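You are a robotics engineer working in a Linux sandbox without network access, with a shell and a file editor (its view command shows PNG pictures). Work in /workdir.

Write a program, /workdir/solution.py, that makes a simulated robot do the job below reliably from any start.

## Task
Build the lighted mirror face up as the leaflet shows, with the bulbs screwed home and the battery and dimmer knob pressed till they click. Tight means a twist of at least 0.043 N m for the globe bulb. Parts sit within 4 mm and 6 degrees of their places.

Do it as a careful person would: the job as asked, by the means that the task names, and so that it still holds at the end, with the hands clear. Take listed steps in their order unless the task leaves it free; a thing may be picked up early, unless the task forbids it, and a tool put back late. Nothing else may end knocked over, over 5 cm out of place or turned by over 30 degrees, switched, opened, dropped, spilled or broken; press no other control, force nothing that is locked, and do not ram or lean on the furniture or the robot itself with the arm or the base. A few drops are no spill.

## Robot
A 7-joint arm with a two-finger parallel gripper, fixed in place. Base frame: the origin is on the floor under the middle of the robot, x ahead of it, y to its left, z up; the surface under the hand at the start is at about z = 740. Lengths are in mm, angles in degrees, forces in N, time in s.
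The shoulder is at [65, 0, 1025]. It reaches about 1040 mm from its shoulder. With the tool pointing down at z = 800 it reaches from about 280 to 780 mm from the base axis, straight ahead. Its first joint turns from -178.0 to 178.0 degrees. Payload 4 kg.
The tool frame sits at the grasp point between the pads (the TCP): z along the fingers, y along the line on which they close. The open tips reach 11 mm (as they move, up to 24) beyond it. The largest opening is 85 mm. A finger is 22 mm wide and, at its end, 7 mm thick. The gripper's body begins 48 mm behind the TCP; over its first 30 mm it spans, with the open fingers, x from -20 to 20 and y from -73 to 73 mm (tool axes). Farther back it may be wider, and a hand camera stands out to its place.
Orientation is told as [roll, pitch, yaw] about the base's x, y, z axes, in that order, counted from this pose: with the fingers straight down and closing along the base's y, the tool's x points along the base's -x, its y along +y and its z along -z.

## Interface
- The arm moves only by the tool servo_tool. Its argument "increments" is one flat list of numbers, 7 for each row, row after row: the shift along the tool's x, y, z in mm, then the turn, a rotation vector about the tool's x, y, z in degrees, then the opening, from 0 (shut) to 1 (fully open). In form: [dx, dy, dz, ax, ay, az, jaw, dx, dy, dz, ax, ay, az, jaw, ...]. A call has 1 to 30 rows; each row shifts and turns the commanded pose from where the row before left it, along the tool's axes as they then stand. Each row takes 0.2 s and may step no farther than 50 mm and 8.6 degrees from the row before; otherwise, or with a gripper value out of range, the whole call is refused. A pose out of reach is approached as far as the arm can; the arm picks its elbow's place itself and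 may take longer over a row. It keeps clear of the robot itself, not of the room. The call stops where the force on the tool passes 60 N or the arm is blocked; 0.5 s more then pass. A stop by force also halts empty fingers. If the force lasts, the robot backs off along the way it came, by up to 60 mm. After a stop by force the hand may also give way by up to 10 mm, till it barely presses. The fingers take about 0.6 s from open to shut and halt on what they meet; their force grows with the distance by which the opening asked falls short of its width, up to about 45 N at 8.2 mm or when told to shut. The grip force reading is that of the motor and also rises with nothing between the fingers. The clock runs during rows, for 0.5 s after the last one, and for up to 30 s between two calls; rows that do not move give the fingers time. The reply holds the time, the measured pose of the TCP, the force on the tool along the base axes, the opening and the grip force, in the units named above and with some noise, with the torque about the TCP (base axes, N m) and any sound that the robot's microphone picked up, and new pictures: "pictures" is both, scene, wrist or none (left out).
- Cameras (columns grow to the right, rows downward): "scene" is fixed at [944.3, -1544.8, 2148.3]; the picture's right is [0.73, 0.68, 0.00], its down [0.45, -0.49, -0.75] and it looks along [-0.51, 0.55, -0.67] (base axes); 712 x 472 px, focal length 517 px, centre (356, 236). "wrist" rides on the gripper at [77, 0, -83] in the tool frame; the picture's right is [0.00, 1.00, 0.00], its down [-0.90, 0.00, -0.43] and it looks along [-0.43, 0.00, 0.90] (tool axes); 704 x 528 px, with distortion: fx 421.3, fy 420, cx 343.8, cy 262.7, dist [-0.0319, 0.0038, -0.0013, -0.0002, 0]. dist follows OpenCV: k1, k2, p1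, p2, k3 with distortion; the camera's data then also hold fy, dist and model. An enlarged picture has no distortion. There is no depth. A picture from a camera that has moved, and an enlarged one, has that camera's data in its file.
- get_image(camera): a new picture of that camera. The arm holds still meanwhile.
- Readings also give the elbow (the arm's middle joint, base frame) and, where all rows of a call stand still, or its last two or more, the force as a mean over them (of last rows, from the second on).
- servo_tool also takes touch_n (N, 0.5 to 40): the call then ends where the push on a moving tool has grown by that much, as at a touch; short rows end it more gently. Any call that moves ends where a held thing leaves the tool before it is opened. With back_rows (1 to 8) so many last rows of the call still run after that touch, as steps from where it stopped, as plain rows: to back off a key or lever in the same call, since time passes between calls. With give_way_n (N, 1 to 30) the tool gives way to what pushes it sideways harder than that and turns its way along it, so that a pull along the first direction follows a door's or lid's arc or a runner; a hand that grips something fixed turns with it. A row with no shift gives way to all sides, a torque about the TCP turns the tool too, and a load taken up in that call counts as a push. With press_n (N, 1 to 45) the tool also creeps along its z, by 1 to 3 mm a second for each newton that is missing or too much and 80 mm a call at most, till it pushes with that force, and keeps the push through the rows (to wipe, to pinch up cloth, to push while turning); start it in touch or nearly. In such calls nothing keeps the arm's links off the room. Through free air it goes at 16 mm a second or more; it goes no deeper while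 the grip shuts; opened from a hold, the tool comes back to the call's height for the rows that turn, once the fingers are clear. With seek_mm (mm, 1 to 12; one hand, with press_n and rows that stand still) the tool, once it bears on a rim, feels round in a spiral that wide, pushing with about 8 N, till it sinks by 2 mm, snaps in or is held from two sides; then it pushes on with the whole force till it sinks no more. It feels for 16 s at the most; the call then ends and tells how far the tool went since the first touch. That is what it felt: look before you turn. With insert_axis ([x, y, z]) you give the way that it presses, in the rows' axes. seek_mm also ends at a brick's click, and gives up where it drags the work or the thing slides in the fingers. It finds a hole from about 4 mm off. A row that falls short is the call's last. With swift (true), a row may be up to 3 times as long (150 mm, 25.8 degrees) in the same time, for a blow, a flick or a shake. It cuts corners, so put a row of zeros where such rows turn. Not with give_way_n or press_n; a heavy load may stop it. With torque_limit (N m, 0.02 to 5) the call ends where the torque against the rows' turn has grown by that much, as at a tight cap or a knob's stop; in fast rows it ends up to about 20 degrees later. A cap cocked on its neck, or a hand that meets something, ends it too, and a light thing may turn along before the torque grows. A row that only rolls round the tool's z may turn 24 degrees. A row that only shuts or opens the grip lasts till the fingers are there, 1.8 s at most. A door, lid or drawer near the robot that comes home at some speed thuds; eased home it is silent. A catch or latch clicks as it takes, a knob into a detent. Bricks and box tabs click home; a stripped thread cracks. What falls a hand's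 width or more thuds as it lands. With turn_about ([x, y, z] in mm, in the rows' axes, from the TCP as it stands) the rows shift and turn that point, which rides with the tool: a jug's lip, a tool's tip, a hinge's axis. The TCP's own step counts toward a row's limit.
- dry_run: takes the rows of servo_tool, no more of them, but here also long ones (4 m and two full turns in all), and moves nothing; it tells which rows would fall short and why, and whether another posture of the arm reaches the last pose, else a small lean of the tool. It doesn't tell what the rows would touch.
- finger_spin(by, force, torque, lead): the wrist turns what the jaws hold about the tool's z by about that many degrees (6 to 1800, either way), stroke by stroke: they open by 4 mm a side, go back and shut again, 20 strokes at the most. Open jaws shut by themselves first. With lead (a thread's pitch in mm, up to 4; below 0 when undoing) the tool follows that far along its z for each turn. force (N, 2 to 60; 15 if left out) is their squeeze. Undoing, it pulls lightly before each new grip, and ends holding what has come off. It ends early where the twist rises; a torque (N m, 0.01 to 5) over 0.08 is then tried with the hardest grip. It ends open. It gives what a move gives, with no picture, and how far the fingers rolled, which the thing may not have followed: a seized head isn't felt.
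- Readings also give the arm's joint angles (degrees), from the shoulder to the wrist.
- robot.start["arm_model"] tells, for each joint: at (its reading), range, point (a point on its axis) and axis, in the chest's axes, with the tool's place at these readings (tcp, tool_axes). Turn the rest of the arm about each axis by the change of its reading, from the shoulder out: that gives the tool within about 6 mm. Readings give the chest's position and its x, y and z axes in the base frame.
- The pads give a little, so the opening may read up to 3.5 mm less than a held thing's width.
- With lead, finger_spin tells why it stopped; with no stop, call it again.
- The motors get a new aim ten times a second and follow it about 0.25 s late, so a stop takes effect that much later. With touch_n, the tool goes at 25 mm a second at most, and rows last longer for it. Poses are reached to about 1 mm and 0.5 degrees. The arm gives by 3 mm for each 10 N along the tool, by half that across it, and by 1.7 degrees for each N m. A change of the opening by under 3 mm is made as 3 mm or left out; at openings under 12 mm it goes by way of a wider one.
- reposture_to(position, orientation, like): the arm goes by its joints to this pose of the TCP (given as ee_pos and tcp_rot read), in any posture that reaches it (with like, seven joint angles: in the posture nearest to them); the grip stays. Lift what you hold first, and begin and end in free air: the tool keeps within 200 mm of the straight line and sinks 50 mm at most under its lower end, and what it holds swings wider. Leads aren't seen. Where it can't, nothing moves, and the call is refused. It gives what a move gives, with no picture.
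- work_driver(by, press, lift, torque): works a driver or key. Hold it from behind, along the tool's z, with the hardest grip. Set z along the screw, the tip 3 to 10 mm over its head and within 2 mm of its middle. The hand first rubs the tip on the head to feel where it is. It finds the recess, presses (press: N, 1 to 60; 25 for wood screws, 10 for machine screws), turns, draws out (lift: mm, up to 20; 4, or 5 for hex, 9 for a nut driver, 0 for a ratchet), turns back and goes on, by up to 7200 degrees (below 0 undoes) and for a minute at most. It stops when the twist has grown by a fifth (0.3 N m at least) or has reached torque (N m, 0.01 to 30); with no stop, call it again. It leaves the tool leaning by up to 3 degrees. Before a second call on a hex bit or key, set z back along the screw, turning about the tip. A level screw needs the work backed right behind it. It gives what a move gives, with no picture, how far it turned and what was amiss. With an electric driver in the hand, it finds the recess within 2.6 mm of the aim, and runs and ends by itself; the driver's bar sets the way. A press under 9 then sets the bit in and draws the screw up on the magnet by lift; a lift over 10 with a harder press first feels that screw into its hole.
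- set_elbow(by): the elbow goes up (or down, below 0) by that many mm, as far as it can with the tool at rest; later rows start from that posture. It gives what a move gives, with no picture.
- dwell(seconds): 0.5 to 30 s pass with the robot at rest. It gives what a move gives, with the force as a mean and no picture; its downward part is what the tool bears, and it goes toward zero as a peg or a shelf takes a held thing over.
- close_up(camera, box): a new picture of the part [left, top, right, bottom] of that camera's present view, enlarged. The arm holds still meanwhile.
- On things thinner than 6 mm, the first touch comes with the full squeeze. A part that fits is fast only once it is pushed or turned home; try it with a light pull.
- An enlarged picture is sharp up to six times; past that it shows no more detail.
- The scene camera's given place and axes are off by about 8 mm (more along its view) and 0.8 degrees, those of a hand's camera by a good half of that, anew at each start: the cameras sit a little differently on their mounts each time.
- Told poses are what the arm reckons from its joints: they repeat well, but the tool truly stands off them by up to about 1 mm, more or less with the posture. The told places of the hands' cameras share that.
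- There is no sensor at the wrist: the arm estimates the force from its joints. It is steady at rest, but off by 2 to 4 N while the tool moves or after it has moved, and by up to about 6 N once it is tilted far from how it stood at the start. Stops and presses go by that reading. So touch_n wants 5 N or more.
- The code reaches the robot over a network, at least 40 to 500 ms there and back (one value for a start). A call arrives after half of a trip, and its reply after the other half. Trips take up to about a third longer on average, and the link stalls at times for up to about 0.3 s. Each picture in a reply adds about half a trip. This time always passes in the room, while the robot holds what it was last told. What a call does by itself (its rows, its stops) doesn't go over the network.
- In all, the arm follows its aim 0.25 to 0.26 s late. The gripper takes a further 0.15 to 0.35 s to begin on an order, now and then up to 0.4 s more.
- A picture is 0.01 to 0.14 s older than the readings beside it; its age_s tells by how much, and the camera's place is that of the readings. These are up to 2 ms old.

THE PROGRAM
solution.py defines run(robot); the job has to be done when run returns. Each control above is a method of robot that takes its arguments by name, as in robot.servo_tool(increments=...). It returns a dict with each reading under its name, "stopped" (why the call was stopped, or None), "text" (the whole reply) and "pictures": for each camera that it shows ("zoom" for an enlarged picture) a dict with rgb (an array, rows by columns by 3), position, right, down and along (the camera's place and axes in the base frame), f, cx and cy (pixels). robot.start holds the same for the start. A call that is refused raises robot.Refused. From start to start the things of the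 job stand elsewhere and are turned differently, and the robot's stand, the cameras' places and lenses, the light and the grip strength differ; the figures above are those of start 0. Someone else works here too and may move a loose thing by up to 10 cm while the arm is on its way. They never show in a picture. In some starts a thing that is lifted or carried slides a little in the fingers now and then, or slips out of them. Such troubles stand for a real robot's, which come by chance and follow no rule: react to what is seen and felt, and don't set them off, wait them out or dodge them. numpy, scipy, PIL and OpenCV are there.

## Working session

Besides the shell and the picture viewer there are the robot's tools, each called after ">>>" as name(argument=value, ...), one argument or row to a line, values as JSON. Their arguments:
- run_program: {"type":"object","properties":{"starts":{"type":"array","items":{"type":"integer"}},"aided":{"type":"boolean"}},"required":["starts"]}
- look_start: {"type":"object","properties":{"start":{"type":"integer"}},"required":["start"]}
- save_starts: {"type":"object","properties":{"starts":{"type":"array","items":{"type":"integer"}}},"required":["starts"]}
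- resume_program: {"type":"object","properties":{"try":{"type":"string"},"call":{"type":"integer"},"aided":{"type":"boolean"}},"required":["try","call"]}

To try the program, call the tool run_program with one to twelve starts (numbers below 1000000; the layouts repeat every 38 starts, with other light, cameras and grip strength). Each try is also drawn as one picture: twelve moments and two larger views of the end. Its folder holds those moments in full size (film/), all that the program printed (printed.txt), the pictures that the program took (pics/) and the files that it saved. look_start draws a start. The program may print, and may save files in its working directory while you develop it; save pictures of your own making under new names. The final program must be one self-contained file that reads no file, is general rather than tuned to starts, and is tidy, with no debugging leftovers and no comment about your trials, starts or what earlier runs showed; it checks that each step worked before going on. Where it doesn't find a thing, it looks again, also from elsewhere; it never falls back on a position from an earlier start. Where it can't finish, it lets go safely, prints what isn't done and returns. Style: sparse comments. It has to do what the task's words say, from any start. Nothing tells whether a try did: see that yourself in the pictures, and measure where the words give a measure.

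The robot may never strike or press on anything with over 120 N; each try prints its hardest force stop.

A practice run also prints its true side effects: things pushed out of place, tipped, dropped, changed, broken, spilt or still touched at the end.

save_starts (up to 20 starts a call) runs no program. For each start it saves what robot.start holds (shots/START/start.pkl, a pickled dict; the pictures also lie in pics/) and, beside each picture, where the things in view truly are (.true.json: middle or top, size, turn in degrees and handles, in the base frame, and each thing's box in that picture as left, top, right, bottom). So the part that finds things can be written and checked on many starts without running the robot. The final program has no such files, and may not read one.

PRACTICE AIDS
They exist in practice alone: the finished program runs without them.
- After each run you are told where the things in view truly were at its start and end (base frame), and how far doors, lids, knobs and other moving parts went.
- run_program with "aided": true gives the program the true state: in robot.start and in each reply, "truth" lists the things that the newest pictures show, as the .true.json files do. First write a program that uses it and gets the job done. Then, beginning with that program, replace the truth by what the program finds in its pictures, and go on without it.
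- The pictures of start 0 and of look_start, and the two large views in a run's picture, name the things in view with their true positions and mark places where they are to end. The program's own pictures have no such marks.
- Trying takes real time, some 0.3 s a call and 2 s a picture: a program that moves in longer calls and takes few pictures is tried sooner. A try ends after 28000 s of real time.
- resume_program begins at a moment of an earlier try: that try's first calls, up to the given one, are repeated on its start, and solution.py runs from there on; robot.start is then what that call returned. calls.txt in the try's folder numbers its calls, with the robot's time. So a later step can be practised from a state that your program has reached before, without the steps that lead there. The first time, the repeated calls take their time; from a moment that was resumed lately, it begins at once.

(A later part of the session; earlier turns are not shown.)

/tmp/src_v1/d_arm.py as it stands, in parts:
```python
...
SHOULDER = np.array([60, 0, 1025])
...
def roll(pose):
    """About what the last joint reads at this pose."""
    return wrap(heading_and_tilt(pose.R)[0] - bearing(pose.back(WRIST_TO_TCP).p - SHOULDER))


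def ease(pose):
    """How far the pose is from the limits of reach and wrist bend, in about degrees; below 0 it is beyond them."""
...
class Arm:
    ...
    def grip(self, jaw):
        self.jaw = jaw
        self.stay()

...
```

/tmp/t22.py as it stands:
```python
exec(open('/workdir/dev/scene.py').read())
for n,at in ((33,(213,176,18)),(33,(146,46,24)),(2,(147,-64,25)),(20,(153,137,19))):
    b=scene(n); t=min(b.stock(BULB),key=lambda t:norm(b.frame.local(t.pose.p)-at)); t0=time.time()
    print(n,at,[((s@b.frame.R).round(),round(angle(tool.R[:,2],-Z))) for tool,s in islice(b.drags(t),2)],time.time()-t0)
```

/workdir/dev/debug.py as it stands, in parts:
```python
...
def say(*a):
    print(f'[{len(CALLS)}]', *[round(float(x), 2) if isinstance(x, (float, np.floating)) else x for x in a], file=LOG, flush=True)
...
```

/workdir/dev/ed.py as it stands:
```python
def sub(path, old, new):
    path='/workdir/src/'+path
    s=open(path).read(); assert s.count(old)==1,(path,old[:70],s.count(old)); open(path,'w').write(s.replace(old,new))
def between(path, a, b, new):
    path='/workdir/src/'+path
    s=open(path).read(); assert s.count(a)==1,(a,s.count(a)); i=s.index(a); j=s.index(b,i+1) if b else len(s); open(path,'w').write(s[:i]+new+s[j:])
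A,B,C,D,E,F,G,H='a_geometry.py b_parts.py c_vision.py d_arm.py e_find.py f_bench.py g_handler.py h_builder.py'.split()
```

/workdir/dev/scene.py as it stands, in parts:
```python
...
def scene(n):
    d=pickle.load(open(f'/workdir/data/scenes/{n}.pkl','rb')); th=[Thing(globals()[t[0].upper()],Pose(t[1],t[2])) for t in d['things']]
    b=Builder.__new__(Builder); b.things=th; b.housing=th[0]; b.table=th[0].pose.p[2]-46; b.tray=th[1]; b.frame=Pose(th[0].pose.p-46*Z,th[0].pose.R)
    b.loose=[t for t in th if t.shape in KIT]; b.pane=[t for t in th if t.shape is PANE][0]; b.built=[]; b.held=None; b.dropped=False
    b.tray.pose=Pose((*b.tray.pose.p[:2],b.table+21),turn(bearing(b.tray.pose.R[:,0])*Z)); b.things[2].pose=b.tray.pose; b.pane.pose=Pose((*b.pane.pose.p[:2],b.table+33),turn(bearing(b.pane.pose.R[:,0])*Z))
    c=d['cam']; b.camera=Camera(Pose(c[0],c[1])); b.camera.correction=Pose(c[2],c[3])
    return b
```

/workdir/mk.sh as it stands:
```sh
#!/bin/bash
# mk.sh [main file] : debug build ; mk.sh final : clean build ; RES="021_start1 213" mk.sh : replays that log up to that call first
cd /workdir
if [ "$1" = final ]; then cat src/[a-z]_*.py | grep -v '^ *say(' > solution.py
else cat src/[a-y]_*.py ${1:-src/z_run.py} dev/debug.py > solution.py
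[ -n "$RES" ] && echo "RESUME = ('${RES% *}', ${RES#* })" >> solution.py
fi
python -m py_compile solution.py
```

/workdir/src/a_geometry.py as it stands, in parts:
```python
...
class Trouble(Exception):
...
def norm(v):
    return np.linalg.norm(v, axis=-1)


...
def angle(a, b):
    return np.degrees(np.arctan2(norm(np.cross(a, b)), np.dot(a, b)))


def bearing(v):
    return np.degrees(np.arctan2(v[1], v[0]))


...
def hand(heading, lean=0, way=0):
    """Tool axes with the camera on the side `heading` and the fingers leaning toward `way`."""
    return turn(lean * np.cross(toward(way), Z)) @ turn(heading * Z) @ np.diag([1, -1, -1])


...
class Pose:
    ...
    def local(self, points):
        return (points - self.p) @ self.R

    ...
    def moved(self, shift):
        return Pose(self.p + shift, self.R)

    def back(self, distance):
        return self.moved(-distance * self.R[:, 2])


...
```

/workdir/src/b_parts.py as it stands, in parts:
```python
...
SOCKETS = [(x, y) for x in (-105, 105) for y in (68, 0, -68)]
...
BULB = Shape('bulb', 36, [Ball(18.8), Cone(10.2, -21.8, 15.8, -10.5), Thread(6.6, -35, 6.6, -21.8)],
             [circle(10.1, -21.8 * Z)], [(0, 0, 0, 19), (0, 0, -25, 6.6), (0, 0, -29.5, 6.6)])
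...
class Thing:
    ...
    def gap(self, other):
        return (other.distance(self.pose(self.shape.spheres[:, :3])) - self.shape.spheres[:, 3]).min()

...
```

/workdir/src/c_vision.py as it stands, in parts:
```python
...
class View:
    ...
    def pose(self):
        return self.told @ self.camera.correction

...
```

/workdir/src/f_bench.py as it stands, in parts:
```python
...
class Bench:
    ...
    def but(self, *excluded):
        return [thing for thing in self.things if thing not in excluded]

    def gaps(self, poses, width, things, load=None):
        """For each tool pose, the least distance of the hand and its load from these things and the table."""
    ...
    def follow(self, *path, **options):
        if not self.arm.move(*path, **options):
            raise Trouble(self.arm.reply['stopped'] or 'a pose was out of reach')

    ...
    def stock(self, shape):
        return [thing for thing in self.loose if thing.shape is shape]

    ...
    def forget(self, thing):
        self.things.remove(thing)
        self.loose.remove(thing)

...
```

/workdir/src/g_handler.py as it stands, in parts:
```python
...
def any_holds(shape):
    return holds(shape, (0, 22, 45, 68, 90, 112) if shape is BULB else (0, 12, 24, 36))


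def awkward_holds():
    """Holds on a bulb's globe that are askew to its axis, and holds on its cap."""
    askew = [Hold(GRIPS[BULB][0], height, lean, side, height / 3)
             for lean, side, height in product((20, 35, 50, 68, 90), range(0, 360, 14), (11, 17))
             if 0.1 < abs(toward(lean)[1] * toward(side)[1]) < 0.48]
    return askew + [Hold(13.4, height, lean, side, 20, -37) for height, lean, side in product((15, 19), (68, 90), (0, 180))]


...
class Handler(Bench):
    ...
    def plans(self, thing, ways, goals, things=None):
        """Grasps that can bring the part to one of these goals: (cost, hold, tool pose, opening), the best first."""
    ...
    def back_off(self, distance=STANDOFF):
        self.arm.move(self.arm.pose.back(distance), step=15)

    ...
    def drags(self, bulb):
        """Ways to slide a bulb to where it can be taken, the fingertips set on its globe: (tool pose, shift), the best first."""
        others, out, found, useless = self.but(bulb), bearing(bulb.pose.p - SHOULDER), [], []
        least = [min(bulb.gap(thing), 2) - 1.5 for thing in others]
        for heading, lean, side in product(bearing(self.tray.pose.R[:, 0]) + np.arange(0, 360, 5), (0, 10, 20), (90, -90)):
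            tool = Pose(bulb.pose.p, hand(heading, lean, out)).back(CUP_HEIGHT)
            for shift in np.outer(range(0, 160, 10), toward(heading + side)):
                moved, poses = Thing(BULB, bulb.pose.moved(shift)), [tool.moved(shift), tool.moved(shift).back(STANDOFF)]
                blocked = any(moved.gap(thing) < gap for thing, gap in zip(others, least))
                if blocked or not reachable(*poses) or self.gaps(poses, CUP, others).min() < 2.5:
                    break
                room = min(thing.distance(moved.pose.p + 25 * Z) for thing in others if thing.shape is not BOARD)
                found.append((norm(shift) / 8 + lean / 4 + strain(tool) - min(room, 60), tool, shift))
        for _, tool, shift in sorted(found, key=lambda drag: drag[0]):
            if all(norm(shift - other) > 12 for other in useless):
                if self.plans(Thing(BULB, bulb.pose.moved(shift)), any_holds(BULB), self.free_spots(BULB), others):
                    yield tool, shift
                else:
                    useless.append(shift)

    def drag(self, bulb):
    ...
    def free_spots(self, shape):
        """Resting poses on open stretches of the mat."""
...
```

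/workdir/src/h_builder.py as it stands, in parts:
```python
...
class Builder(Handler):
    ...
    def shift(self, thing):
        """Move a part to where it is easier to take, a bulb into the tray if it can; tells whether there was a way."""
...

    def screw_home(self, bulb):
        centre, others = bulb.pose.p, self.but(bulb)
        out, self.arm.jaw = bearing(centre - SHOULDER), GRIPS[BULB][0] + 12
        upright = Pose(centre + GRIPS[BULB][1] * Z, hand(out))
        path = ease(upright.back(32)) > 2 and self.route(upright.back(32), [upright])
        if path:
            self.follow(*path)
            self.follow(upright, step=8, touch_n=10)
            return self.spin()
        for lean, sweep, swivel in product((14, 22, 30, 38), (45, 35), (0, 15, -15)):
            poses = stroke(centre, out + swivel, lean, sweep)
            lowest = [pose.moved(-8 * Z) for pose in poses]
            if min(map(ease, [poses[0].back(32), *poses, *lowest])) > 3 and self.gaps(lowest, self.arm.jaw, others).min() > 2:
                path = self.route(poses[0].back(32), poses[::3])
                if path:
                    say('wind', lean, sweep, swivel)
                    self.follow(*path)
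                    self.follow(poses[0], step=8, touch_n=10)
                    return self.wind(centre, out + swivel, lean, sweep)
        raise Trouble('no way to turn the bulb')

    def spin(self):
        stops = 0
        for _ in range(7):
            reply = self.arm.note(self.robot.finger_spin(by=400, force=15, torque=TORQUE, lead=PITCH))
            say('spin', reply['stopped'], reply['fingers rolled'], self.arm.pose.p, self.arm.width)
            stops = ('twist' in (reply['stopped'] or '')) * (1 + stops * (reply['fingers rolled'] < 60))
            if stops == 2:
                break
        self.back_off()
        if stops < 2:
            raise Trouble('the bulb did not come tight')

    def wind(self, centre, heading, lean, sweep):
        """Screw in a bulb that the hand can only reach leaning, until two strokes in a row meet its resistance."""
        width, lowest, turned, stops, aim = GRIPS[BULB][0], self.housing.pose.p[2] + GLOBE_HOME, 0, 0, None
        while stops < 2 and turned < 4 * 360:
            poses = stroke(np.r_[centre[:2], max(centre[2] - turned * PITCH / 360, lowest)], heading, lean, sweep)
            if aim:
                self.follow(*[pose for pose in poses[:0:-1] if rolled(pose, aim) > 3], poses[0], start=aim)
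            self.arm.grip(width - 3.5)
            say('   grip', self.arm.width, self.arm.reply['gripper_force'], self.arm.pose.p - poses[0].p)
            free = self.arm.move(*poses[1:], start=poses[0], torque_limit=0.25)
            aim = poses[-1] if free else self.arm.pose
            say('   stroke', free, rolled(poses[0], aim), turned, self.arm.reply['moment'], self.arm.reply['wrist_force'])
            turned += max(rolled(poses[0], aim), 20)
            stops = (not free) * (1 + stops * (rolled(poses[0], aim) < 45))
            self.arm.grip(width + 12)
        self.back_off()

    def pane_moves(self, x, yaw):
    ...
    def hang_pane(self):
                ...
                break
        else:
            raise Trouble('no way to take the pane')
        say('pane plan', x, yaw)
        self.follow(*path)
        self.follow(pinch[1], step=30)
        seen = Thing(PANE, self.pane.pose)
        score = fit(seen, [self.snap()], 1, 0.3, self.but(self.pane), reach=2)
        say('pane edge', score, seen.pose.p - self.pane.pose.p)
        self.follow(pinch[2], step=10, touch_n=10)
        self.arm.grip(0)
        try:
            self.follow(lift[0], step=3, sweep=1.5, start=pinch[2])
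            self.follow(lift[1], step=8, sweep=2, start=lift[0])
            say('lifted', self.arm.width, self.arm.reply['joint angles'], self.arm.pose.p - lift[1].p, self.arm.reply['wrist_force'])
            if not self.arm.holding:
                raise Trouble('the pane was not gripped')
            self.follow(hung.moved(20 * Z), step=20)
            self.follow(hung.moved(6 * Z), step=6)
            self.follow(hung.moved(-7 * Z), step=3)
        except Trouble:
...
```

```bash
cd /workdir; cat > /tmp/t23.py <<'EOF'
exec(open('/workdir/dev/scene.py').read())
b=scene(20); t=min(b.stock(BULB),key=lambda t:norm(b.frame.local(t.pose.p)-(153,137,19))); others=b.but(t); out=bearing(t.pose.p-SHOULDER)
print([b.told(x) for x in b.stock(BULB)],out)
for heading in (45,225):
  for lean in (0,10,20):
    tool=Pose(t.pose.p,hand(heading,lean,out)).back(CUP_HEIGHT); r=[]
    for d in (0,60,100,120,140):
        s=d*b.frame.R[:,0]; poses=[tool.moved(s),tool.moved(s).back(45)]; m=Thing(BULB,t.pose.moved(s))
        r.append((d,round(ease(poses[1])),round(roll(poses[0])),round(b.gaps(poses,CUP,others).min()),round(min(m.gap(o) for o in others),1)))
    print(heading,lean,[tuple(map(float,x)) for x in r])
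for d in (90,100,110,120,130,140):
    m=Thing(BULB,t.pose.moved(d*b.frame.R[:,0])); print(d,len(b.plans(m,any_holds(BULB),b.free_spots(BULB),others)),len(b.plans(m,awkward_holds(),b.free_spots(BULB),others)))
EOF
python /tmp/t23.py
```

```text
['bulb@[153 137  19] t68', 'bulb@[302 176  19] t73', 'bulb@[393 -42  25] t67', 'bulb@[255   0  43] t0', 'bulb@[325   0  43] t0', 'bulb@[255  71  43] t1'] 39.30204139167928
45 0 [(0.0, 50.0, 6.0, -5.0, 1.0), (60.0, 49.0, 11.0, -5.0, 0.7), (100.0, 44.0, 15.0, -3.0, 1.8), (120.0, 42.0, 17.0, 11.0, -4.8), (140.0, 39.0, 18.0, 14.0, -9.1)]
45 10 [(0.0, 71.0, 6.0, 21.0, 1.0), (60.0, 69.0, 12.0, 21.0, 0.7), (100.0, 68.0, 16.0, 21.0, 1.8), (120.0, 67.0, 18.0, 18.0, -4.8), (140.0, 66.0, 20.0, 17.0, -9.1)]
45 20 [(0.0, 91.0, 6.0, 19.0, 1.0), (60.0, 90.0, 13.0, 25.0, 0.7), (100.0, 88.0, 17.0, 20.0, 1.8), (120.0, 87.0, 19.0, 18.0, -4.8), (140.0, 86.0, 21.0, 20.0, -9.1)]
225 0 [(0.0, 50.0, -174.0, 19.0, 1.0), (60.0, 49.0, -169.0, 18.0, 0.7), (100.0, 44.0, -165.0, 18.0, 1.8), (120.0, 42.0, -163.0, 14.0, -4.8), (140.0, 39.0, -162.0, 14.0, -9.1)]
225 10 [(0.0, 71.0, -174.0, 22.0, 1.0), (60.0, 69.0, -168.0, 22.0, 0.7), (100.0, 68.0, -164.0, 21.0, 1.8), (120.0, 67.0, -162.0, 18.0, -4.8), (140.0, 66.0, -160.0, 17.0, -9.1)]
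225 20 [(0.0, 91.0, -174.0, 19.0, 1.0), (60.0, 90.0, -167.0, 25.0, 0.7), (100.0, 88.0, -163.0, 20.0, 1.8), (120.0, 87.0, -161.0, 18.0, -4.8), (140.0, 86.0, -159.0, 20.0, -9.1)]
90 0 18
100 2 32
110 0 23
120 0 25
130 0 0
140 0 0
```

```bash
cd /workdir; cat > /tmp/e.py <<'EOF'
exec(open('/workdir/dev/ed.py').read())
sub(G,"""        for _, tool, shift in sorted(found, key=lambda drag: drag[0]):
            if all(norm(shift - other) > 12 for other in useless):
                if self.plans(Thing(BULB, bulb.pose.moved(shift)), any_holds(BULB), self.free_spots(BULB), others):
""","""        for _, tool, shift in sorted(found, key=lambda drag: drag[0]):
            if shift.any() and all(norm(shift - other) > 9 for other in useless):
                if self.plans(Thing(BULB, bulb.pose.moved(shift)), any_holds(BULB), self.free_spots(BULB), others):
""")
EOF
python /tmp/e.py; python /tmp/t22.py; cat > /tmp/t24.py <<'EOF'
exec(open('/workdir/dev/scene.py').read())
b=scene(20); t=min(b.stock(BULB),key=lambda t:norm(b.frame.local(t.pose.p)-(153,137,19)))
for x in list(b.loose):
    if x is not t: b.forget(x)
b.pane.pose=b.housing.pose.moved(3*Z)
b.things+=[Thing(BULB,b.housing.pose@Pose((*s,44))) for s in SOCKETS[1:]]
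print([((s@b.frame.R).round(),round(angle(tool.R[:,2],-Z))) for tool,s in islice(b.drags(t),2)])
EOF
python /tmp/t24.py
```

```text
33 (213, 176, 18) [(array([ 31., -26.,   0.]), 10), (array([ 33., -23.,   0.]), 10)] 3.8289077281951904
33 (146, 46, 24) [(array([-0., 90.,  0.]), 0), (array([-0., 90.,  0.]), 0)] 3.2581722736358643
2 (147, -64, 25) [(array([40., -3.,  0.]), 0), (array([40., -3.,  0.]), 10)] 5.89633846282959
20 (153, 137, 19) [(array([100.,   0.,  -0.]), 10), (array([100.,   0.,  -0.]), 20)] 19.9695782661438
[(array([140.,   0.,  -0.]), 10), (array([150.,   0.,  -0.]), 10)]
```

```bash
cd /workdir; cat > /tmp/e.py <<'EOF'
exec(open('/workdir/dev/ed.py').read())
sub(H,"""        say('pane edge', score, seen.pose.p - self.pane.pose.p)
""","""        say('pane edge', score, seen.pose.p - self.pane.pose.p)
        if score < 0.4 or norm(seen.pose.p - self.pane.pose.p) > 3:
            self.follow(pinch[0])
            raise Trouble('the pane has moved')
""")
sub(H,"""            self.arm.grip(width + 12)
        self.back_off()
""","""            self.arm.grip(width + 12)
        return stops == 2
""")
sub(H,"""            if stops == 2:
                break
        self.back_off()
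        if stops < 2:
            raise Trouble('the bulb did not come tight')
""","""            if stops == 2:
                return True
        return False
""")
sub(H,"""    def screw_home(self, bulb):
        centre, others""","""    def screw_home(self, bulb):
        tight = self.screw(bulb)
        self.back_off()
        if not tight:
            raise Trouble('the bulb did not come tight')

    def screw(self, bulb):
        centre, others""")
EOF
python /tmp/e.py; ./mk.sh
```

```text
(no output)
```

>>> run_program(
  starts=[2,33,20,22,24,36,7,0],
  aided=true,
)

```text
start 2: the program ran to its end; ended at 1288 s after 621 calls; force stops 0; side effects: none; picture: runs/030_start2/film.png
truly, at the start (base frame, mm): mirror housing middle [365.0, 506.0, 777.0], turned -45.0 degrees; mirror pane middle [139.0, 697.0, 771.0], turned -45.0 degrees; trim ring middle [671.0, 233.0, 753.0], turned 86.0 degrees; trim ring middle [494.0, 278.0, 753.0], turned -45.0 degrees; trim ring middle [573.0, 221.0, 753.0], turned 122.0 degrees; trim ring middle [434.0, 149.0, 747.0], turned 71.0 degrees; trim ring middle [397.0, 242.0, 753.0], turned 48.0 degrees; trim ring middle [543.0, 157.0, 753.0], turned -136.0 degrees; battery pack middle [334.0, 280.0, 754.0], turned -122.0 degrees; globe bulb middle [424.0, 364.0, 762.0], turned -135.0 degrees; globe bulb middle [487.0, 202.0, 762.0], turned 122.0 degrees; globe bulb middle [595.0, 276.0, 775.0], turned -45.0 degrees; globe bulb middle [701.0, 389.0, 756.0], turned -64.0 degrees; globe bulb middle [595.0, 375.0, 775.0], turned -45.0 degrees; globe bulb middle [644.0, 326.0, 775.0], turned -45.0 degrees; black dimmer knob middle [131.0, 513.0, 754.0], turned 4.0 degrees
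truly, at the end (base frame, mm): mirror housing middle [365.0, 506.0, 777.0], turned -45.0 degrees; mirror pane middle [365.0, 508.0, 787.0], turned -45.0 degrees; trim ring middle [390.0, 384.0, 796.0], turned 117.0 degrees; trim ring middle [292.0, 581.0, 796.0], turned 120.0 degrees; trim ring middle [242.0, 533.0, 796.0], turned 77.0 degrees; trim ring middle [339.0, 629.0, 796.0], turned -5.0 degrees; trim ring middle [488.0, 480.0, 796.0], turned 49.0 degrees; trim ring middle [439.0, 431.0, 796.0], turned 44.0 degrees; globe bulb middle [453.0, 368.0, 762.0], turned -172.0 degrees; globe bulb middle [340.0, 629.0, 821.0], turned 0.0 degrees; globe bulb middle [487.0, 480.0, 821.0], turned 61.0 degrees; globe bulb middle [1.0, 657.0, 762.0], turned 87.0 degrees; globe bulb middle [291.0, 581.0, 821.0], turned 75.0 degrees; globe bulb middle [439.0, 432.0, 821.0], turned 91.0 degrees; black dimmer knob middle [131.0, 513.0, 754.0], turned 4.0 degrees; project board middle [340.0, 482.0, 755.0], turned -45.0 degrees
Not done: bulb 5 and all that follows it in the leaflet (the housing was not found again).

start 33: the program ran to its end; ended at 1816 s after 748 calls; force stops 0; side effects: none; picture: runs/030_start33/film.png
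truly, at the start (base frame, mm): mirror housing middle [400.0, 471.0, 777.0], turned -45.0 degrees; mirror pane middle [174.0, 662.0, 771.0], turned -45.0 degrees; trim ring middle [482.0, 291.0, 753.0], turned -45.0 degrees; trim ring middle [689.0, 227.0, 753.0], turned 169.0 degrees; trim ring middle [596.0, 131.0, 753.0], turned 153.0 degrees; trim ring middle [411.0, 174.0, 750.0], turned 151.0 degrees; trim ring middle [501.0, 192.0, 753.0], turned 113.0 degrees; trim ring middle [530.0, 146.0, 753.0], turned -45.0 degrees; battery pack middle [378.0, 256.0, 754.0], turned -28.0 degrees; globe bulb middle [531.0, 340.0, 775.0], turned -45.0 degrees; globe bulb middle [581.0, 291.0, 775.0], turned -45.0 degrees; globe bulb middle [593.0, 218.0, 766.0], turned -100.0 degrees; globe bulb middle [544.0, 403.0, 765.0], turned 131.0 degrees; globe bulb middle [668.0, 441.0, 756.0], turned -61.0 degrees; globe bulb middle [807.0, 257.0, 757.0], turned 129.0 degrees; project board middle [375.0, 446.0, 755.0], turned -45.0 degrees
truly, at the end (base frame, mm): mirror housing middle [400.0, 471.0, 777.0], turned -45.0 degrees; mirror pane middle [400.0, 472.0, 787.0], turned -45.0 degrees; trim ring middle [475.0, 398.0, 796.0], turned 105.0 degrees; trim ring middle [427.0, 349.0, 796.0], turned -11.0 degrees; trim ring middle [277.0, 497.0, 796.0], turned 167.0 degrees; trim ring middle [374.0, 594.0, 796.0], turned 92.0 degrees; trim ring middle [523.0, 446.0, 796.0], turned 114.0 degrees; trim ring middle [326.0, 546.0, 796.0], turned 0.0 degrees; globe bulb middle [373.0, 594.0, 821.0], turned -44.0 degrees; globe bulb middle [522.0, 446.0, 821.0], turned 76.0 degrees; globe bulb middle [475.0, 397.0, 821.0], turned -129.0 degrees; globe bulb middle [325.0,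 545.0, 821.0], turned 6.0 degrees; globe bulb middle [278.0, 497.0, 821.0], turned -152.0 degrees; globe bulb middle [809.0, 258.0, 757.0], turned 129.0 degrees; black dimmer knob middle [204.0, 468.0, 754.0], turned -49.0 degrees; project board middle [376.0, 446.0, 755.0], turned -45.0 degrees
Not done: bulb 6 and all that follows it in the leaflet (the housing was not found again).

start 20: the program ran to its end; ended at 411 s after 1120 calls; force stops 0; side effects: none; picture: runs/030_start20/film.png
truly, at the start (base frame, mm): mirror housing middle [330.0, 400.0, 777.0], turned -45.0 degrees; mirror pane middle [103.0, 591.0, 771.0], turned -45.0 degrees; trim ring middle [205.0, 291.0, 753.0], turned -32.0 degrees; trim ring middle [465.0, 182.0, 753.0], turned 20.0 degrees; trim ring middle [507.0, 124.0, 753.0], turned -45.0 degrees; trim ring middle [385.0, 221.0, 753.0], turned -6.0 degrees; trim ring middle [387.0, 105.0, 753.0], turned -161.0 degrees; trim ring middle [501.0, 51.0, 753.0], turned -58.0 degrees; battery pack middle [275.0, 186.0, 754.0], turned 30.0 degrees; globe bulb middle [576.0, 85.0, 762.0], turned -73.0 degrees; globe bulb middle [510.0, 220.0, 775.0], turned -45.0 degrees; globe bulb middle [559.0, 170.0, 775.0], turned -45.0 degrees; globe bulb middle [530.0, 395.0, 756.0], turned 36.0 degrees; globe bulb middle [559.0, 269.0, 775.0], turned -45.0 degrees; globe bulb middle [660.0, 309.0, 756.0], turned -61.0 degrees
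truly, at the end (base frame, mm): mirror housing middle [330.0, 400.0, 777.0], turned -45.0 degrees; mirror pane middle [103.0, 591.0, 771.0], turned -45.0 degrees; trim ring middle [205.0, 291.0, 753.0], turned -32.0 degrees; trim ring middle [465.0, 183.0, 753.0], turned 20.0 degrees; trim ring middle [507.0, 124.0, 753.0], turned -45.0 degrees; trim ring middle [385.0, 221.0, 753.0], turned -6.0 degrees; trim ring middle [387.0, 105.0, 753.0], turned -161.0 degrees; trim ring middle [501.0, 51.0, 753.0], turned -58.0 degrees; battery pack middle [337.0, 408.0, 776.0], turned -45.0 degrees; globe bulb middle [576.0, 85.0, 762.0], turned -74.0 degrees; globe bulb middle [510.0, 220.0, 775.0], turned -45.0 degrees; globe bulb middle [559.0, 170.0, 775.0], turned -45.0 degrees; globe bulb middle [386.0, 139.0, 762.0], turned 174.0 degrees; globe bulb middle [559.0, 269.0, 775.0], turned -45.0 degrees; globe bulb middle [660.0, 309.0, 756.0], turned -61.0 degrees; project board middle [305.0, 376.0, 755.0], turned -45.0 degrees
Not done: the pane and all that follows it in the leaflet (no way to take the pane).

start 22: the program ran to its end; ended at 1897 s after 825 calls; force stops 0; side effects: none; picture: runs/030_start22/film.png
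truly, at the start (base frame, mm): mirror housing middle [365.0, 365.0, 777.0], turned -45.0 degrees; mirror pane middle [139.0, 556.0, 771.0], turned -45.0 degrees; trim ring middle [406.0, 41.0, 750.0], turned 153.0 degrees; trim ring middle [566.0, 33.0, 753.0], turned -152.0 degrees; trim ring middle [523.0, 86.0, 753.0], turned 53.0 degrees; trim ring middle [317.0, 128.0, 750.0], turned -129.0 degrees; trim ring middle [455.0, 163.0, 753.0], turned -46.0 degrees; trim ring middle [494.0, 40.0, 753.0], turned -45.0 degrees; battery pack middle [231.0, 288.0, 754.0], turned 41.0 degrees; globe bulb middle [355.0, 91.0, 756.0], turned 143.0 degrees; globe bulb middle [545.0, 185.0, 775.0], turned -45.0 degrees; globe bulb middle [595.0, 135.0, 775.0], turned -45.0 degrees; globe bulb middle [564.0, 315.0, 762.0], turned 160.0 degrees; globe bulb middle [595.0, 234.0, 775.0], turned -45.0 degrees; globe bulb middle [675.0, 162.0, 762.0], turned -152.0 degrees; black dimmer knob middle [108.0, 364.0, 754.0], turned -59.0 degrees
truly, at the end (base frame, mm): mirror housing middle [366.0, 365.0, 777.0], turned -45.0 degrees; mirror pane middle [366.0, 367.0, 787.0], turned -45.0 degrees; trim ring middle [489.0, 339.0, 796.0], turned -176.0 degrees; trim ring middle [393.0, 243.0, 796.0], turned -136.0 degrees; trim ring middle [244.0, 392.0, 796.0], turned 69.0 degrees; trim ring middle [292.0, 440.0, 796.0], turned 74.0 degrees; trim ring middle [441.0, 291.0, 796.0], turned -15.0 degrees; globe bulb middle [440.0, 291.0, 821.0], turned 12.0 degrees; globe bulb middle [488.0, 339.0, 821.0], turned 33.0 degrees; globe bulb middle [244.0, 391.0, 821.0], turned 60.0 degrees; globe bulb middle [292.0, 439.0, 821.0], turned -44.0 degrees; globe bulb middle [392.0,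 243.0, 821.0], turned -34.0 degrees; black dimmer knob middle [429.0, 104.0, 754.0], turned -13.0 degrees; project board middle [340.0, 340.0, 755.0], turned -45.0 degrees
Not done: the knob and all that follows it in the leaflet (the housing was not found again).

start 24: the program ran to its end; ended at 361 s after 292 calls; force stops 0; side effects: none; picture: runs/030_start24/film.png
truly, at the start (base frame, mm): mirror housing middle [388.0, 630.0, 777.0], turned -46.0 degrees; mirror pane middle [164.0, 823.0, 771.0], turned -46.0 degrees; trim ring middle [690.0, 351.0, 753.0], turned -72.0 degrees; trim ring middle [488.0, 416.0, 753.0], turned 148.0 degrees; trim ring middle [537.0, 338.0, 753.0], turned 54.0 degrees; trim ring middle [328.0, 457.0, 753.0], turned 170.0 degrees; trim ring middle [466.0, 352.0, 753.0], turned -46.0 degrees; trim ring middle [532.0, 255.0, 753.0], turned -168.0 degrees; battery pack middle [272.0, 526.0, 754.0], turned 74.0 degrees; globe bulb middle [465.0, 485.0, 762.0], turned 99.0 degrees; globe bulb middle [566.0, 447.0, 775.0], turned -46.0 degrees; globe bulb middle [615.0, 397.0, 775.0], turned -46.0 degrees; globe bulb middle [749.0, 570.0, 756.0], turned -69.0 degrees; globe bulb middle [616.0, 496.0, 775.0], turned -46.0 degrees; globe bulb middle [611.0, 326.0, 762.0], turned 27.0 degrees; black dimmer knob middle [180.0, 597.0, 754.0], turned -87.0 degrees
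truly, at the end (base frame, mm): mirror housing middle [393.0, 641.0, 777.0], turned -46.0 degrees; mirror pane middle [165.0, 826.0, 771.0], turned -46.0 degrees; trim ring middle [692.0, 354.0, 753.0], turned -72.0 degrees; trim ring middle [490.0, 420.0, 753.0], turned 148.0 degrees; trim ring middle [538.0, 341.0, 753.0], turned 54.0 degrees; trim ring middle [330.0, 460.0, 753.0], turned 170.0 degrees; trim ring middle [467.0, 355.0, 753.0], turned -46.0 degrees; trim ring middle [533.0, 258.0, 753.0], turned -168.0 degrees; battery pack middle [400.0, 648.0, 782.0], turned 134.0 degrees; globe bulb middle [466.0, 488.0, 762.0], turned 99.0 degrees; globe bulb middle [567.0, 450.0, 775.0], turned -46.0 degrees; globe bulb middle [616.0, 400.0, 775.0], turned -46.0 degrees; globe bulb middle [749.0, 570.0, 756.0], turned -69.0 degrees; globe bulb middle [617.0, 499.0, 775.0], turned -46.0 degrees; globe bulb middle [612.0, 329.0, 762.0], turned 27.0 degrees; black dimmer knob middle [182.0, 601.0, 754.0], turned -87.0 degrees
Not done: the battery and all that follows it in the leaflet (the battery did not click).

start 36: the program ran to its end; ended at 1416 s after 538 calls; force stops 1, the hardest at 60 N; side effects: none; picture: runs/030_start36/film.png
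truly, at the start (base frame, mm): mirror housing middle [398.0, 542.0, 777.0], turned -46.0 degrees; mirror pane middle [175.0, 737.0, 771.0], turned -46.0 degrees; trim ring middle [476.0, 361.0, 753.0], turned -46.0 degrees; trim ring middle [523.0, 312.0, 753.0], turned -46.0 degrees; trim ring middle [559.0, 173.0, 753.0], turned 169.0 degrees; trim ring middle [400.0, 280.0, 753.0], turned 66.0 degrees; trim ring middle [492.0, 256.0, 753.0], turned 50.0 degrees; trim ring middle [522.0, 215.0, 753.0], turned -46.0 degrees; battery pack middle [124.0, 582.0, 754.0], turned -129.0 degrees; globe bulb middle [527.0, 409.0, 775.0], turned -46.0 degrees; globe bulb middle [575.0, 359.0, 775.0], turned -46.0 degrees; globe bulb middle [624.0, 308.0, 775.0], turned -46.0 degrees; globe bulb middle [729.0, 445.0, 756.0], turned -20.0 degrees; globe bulb middle [590.0, 266.0, 762.0], turned 112.0 degrees; globe bulb middle [701.0, 319.0, 762.0], turned -140.0 degrees; black dimmer knob middle [211.0, 464.0, 753.0], turned 146.0 degrees
truly, at the end (base frame, mm): mirror housing middle [398.0, 543.0, 777.0], turned -46.0 degrees; mirror pane middle [398.0, 544.0, 787.0], turned -46.0 degrees; trim ring middle [276.0, 571.0, 796.0], turned 134.0 degrees; trim ring middle [422.0, 420.0, 796.0], turned -30.0 degrees; trim ring middle [472.0, 467.0, 796.0], turned 170.0 degrees; trim ring middle [521.0, 514.0, 796.0], turned 113.0 degrees; trim ring middle [326.0, 619.0, 796.0], turned 74.0 degrees; globe bulb middle [520.0, 515.0, 821.0], turned -91.0 degrees; globe bulb middle [325.0, 618.0, 821.0], turned 119.0 degrees; globe bulb middle [471.0, 467.0, 821.0], turned -91.0 degrees; globe bulb middle [423.0, 420.0, 821.0], turned 176.0 degrees; globe bulb middle [374.0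, 665.0, 821.0], turned -168.0 degrees; globe bulb middle [276.0, 571.0, 821.0], turned 26.0 degrees; black dimmer knob middle [345.0, 491.0, 797.0], turned -119.0 degrees; project board middle [373.0, 518.0, 755.0], turned -46.0 degrees; mirror leaflet middle [543.0, 764.0, 873.0], turned -38.0 degrees
The mirror is built.

start 7: the program ran to its end; ended at 1275 s after 480 calls; force stops 0; side effects: none; picture: runs/030_start7/film.png
truly, at the start (base frame, mm): mirror housing middle [383.0, 476.0, 777.0], turned -44.0 degrees; mirror pane middle [154.0, 663.0, 771.0], turned -44.0 degrees; trim ring middle [370.0, 296.0, 753.0], turned 24.0 degrees; trim ring middle [512.0, 270.0, 753.0], turned 149.0 degrees; trim ring middle [577.0, 190.0, 753.0], turned 125.0 degrees; trim ring middle [489.0, 94.0, 750.0], turned -22.0 degrees; trim ring middle [469.0, 201.0, 753.0], turned -44.0 degrees; trim ring middle [518.0, 154.0, 753.0], turned -44.0 degrees; battery pack middle [225.0, 379.0, 754.0], turned 15.0 degrees; globe bulb middle [516.0, 347.0, 775.0], turned -44.0 degrees; globe bulb middle [566.0, 299.0, 775.0], turned -44.0 degrees; globe bulb middle [645.0, 225.0, 766.0], turned -101.0 degrees; globe bulb middle [758.0, 337.0, 756.0], turned 19.0 degrees; globe bulb middle [671.0, 378.0, 765.0], turned 23.0 degrees; globe bulb middle [665.0, 300.0, 775.0], turned -44.0 degrees; black dimmer knob middle [145.0, 459.0, 754.0], turned -64.0 degrees
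truly, at the end (base frame, mm): mirror housing middle [384.0, 477.0, 777.0], turned -44.0 degrees; mirror pane middle [383.0, 478.0, 787.0], turned -44.0 degrees; trim ring middle [412.0, 355.0, 796.0], turned -161.0 degrees; trim ring middle [507.0, 453.0, 796.0], turned -65.0 degrees; trim ring middle [460.0, 403.0, 796.0], turned 136.0 degrees; globe bulb middle [356.0, 599.0, 821.0], turned 54.0 degrees; globe bulb middle [506.0, 453.0, 821.0], turned 19.0 degrees; globe bulb middle [261.0, 501.0, 821.0], turned 117.0 degrees; globe bulb middle [459.0, 404.0, 821.0], turned -46.0 degrees; globe bulb middle [671.0, 378.0, 765.0], turned 23.0 degrees; globe bulb middle [308.0, 550.0, 821.0], turned -72.0 degrees; project board middle [359.0, 451.0, 755.0], turned -44.0 degrees; mirror leaflet middle [515.0, 700.0, 873.0], turned -44.0 degrees
Not done: bulb 6 and all that follows it in the leaflet (no way to take a bulb).

start 0: the program ran to its end; ended at 1638 s after 787 calls; force stops 0; side effects: none; picture: runs/030_start0/film.png
truly, at the start (base frame, mm): mirror housing middle [330.0, 542.0, 777.0], turned -45.0 degrees; mirror pane middle [103.0, 733.0, 771.0], turned -45.0 degrees; trim ring middle [492.0, 151.0, 753.0], turned -11.0 degrees; trim ring middle [428.0, 340.0, 753.0], turned 18.0 degrees; trim ring middle [505.0, 232.0, 753.0], turned 43.0 degrees; trim ring middle [327.0, 339.0, 753.0], turned -105.0 degrees; trim ring middle [429.0, 226.0, 753.0], turned -78.0 degrees; trim ring middle [569.0, 250.0, 753.0], turned -136.0 degrees; battery pack middle [217.0, 386.0, 754.0], turned 179.0 degrees; globe bulb middle [460.0, 411.0, 775.0], turned -45.0 degrees; globe bulb middle [510.0, 361.0, 775.0], turned -45.0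 degrees; globe bulb middle [559.0, 312.0, 775.0], turned -45.0 degrees; globe bulb middle [592.0, 484.0, 756.0], turned 76.0 degrees; globe bulb middle [559.0, 411.0, 775.0], turned -45.0 degrees; globe bulb middle [655.0, 348.0, 762.0], turned 24.0 degrees; black dimmer knob middle [76.0, 518.0, 751.0], turned -99.0 degrees
truly, at the end (base frame, mm): mirror housing middle [330.0, 542.0, 777.0], turned -45.0 degrees; mirror pane middle [330.0, 543.0, 787.0], turned -45.0 degrees; trim ring middle [405.0, 468.0, 796.0], turned 73.0 degrees; trim ring middle [452.0, 516.0, 796.0], turned 117.0 degrees; trim ring middle [356.0, 420.0, 796.0], turned 58.0 degrees; globe bulb middle [304.0, 664.0, 821.0], turned 120.0 degrees; globe bulb middle [452.0, 516.0, 821.0], turned 46.0 degrees; globe bulb middle [256.0, 616.0, 821.0], turned 76.0 degrees; globe bulb middle [356.0, 419.0, 821.0], turned -19.0 degrees; globe bulb middle [404.0, 468.0, 821.0], turned 73.0 degrees; black dimmer knob middle [364.0, 309.0, 754.0], turned -116.0 degrees; project board middle [305.0, 517.0, 755.0], turned -45.0 degrees
Not done: the knob and all that follows it in the leaflet (the housing was not found again).
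```

```bash
cd /workdir && wc -l src/* && ls runs | tail -20
```

```text
  178 src/a_geometry.py
  109 src/b_parts.py
  203 src/c_vision.py
   87 src/d_arm.py
  172 src/e_find.py
  233 src/f_bench.py
  270 src/g_handler.py
  387 src/h_builder.py
   13 src/z_run.py
 1652 total
028_start62
029_start63
029_start64
029_start65
029_start66
029_start67
029_start68
029_start69
029_start70
029_start72
029_start73
029_start75
030_start0
030_start2
030_start20
030_start22
030_start24
030_start33
030_start36
030_start7
```

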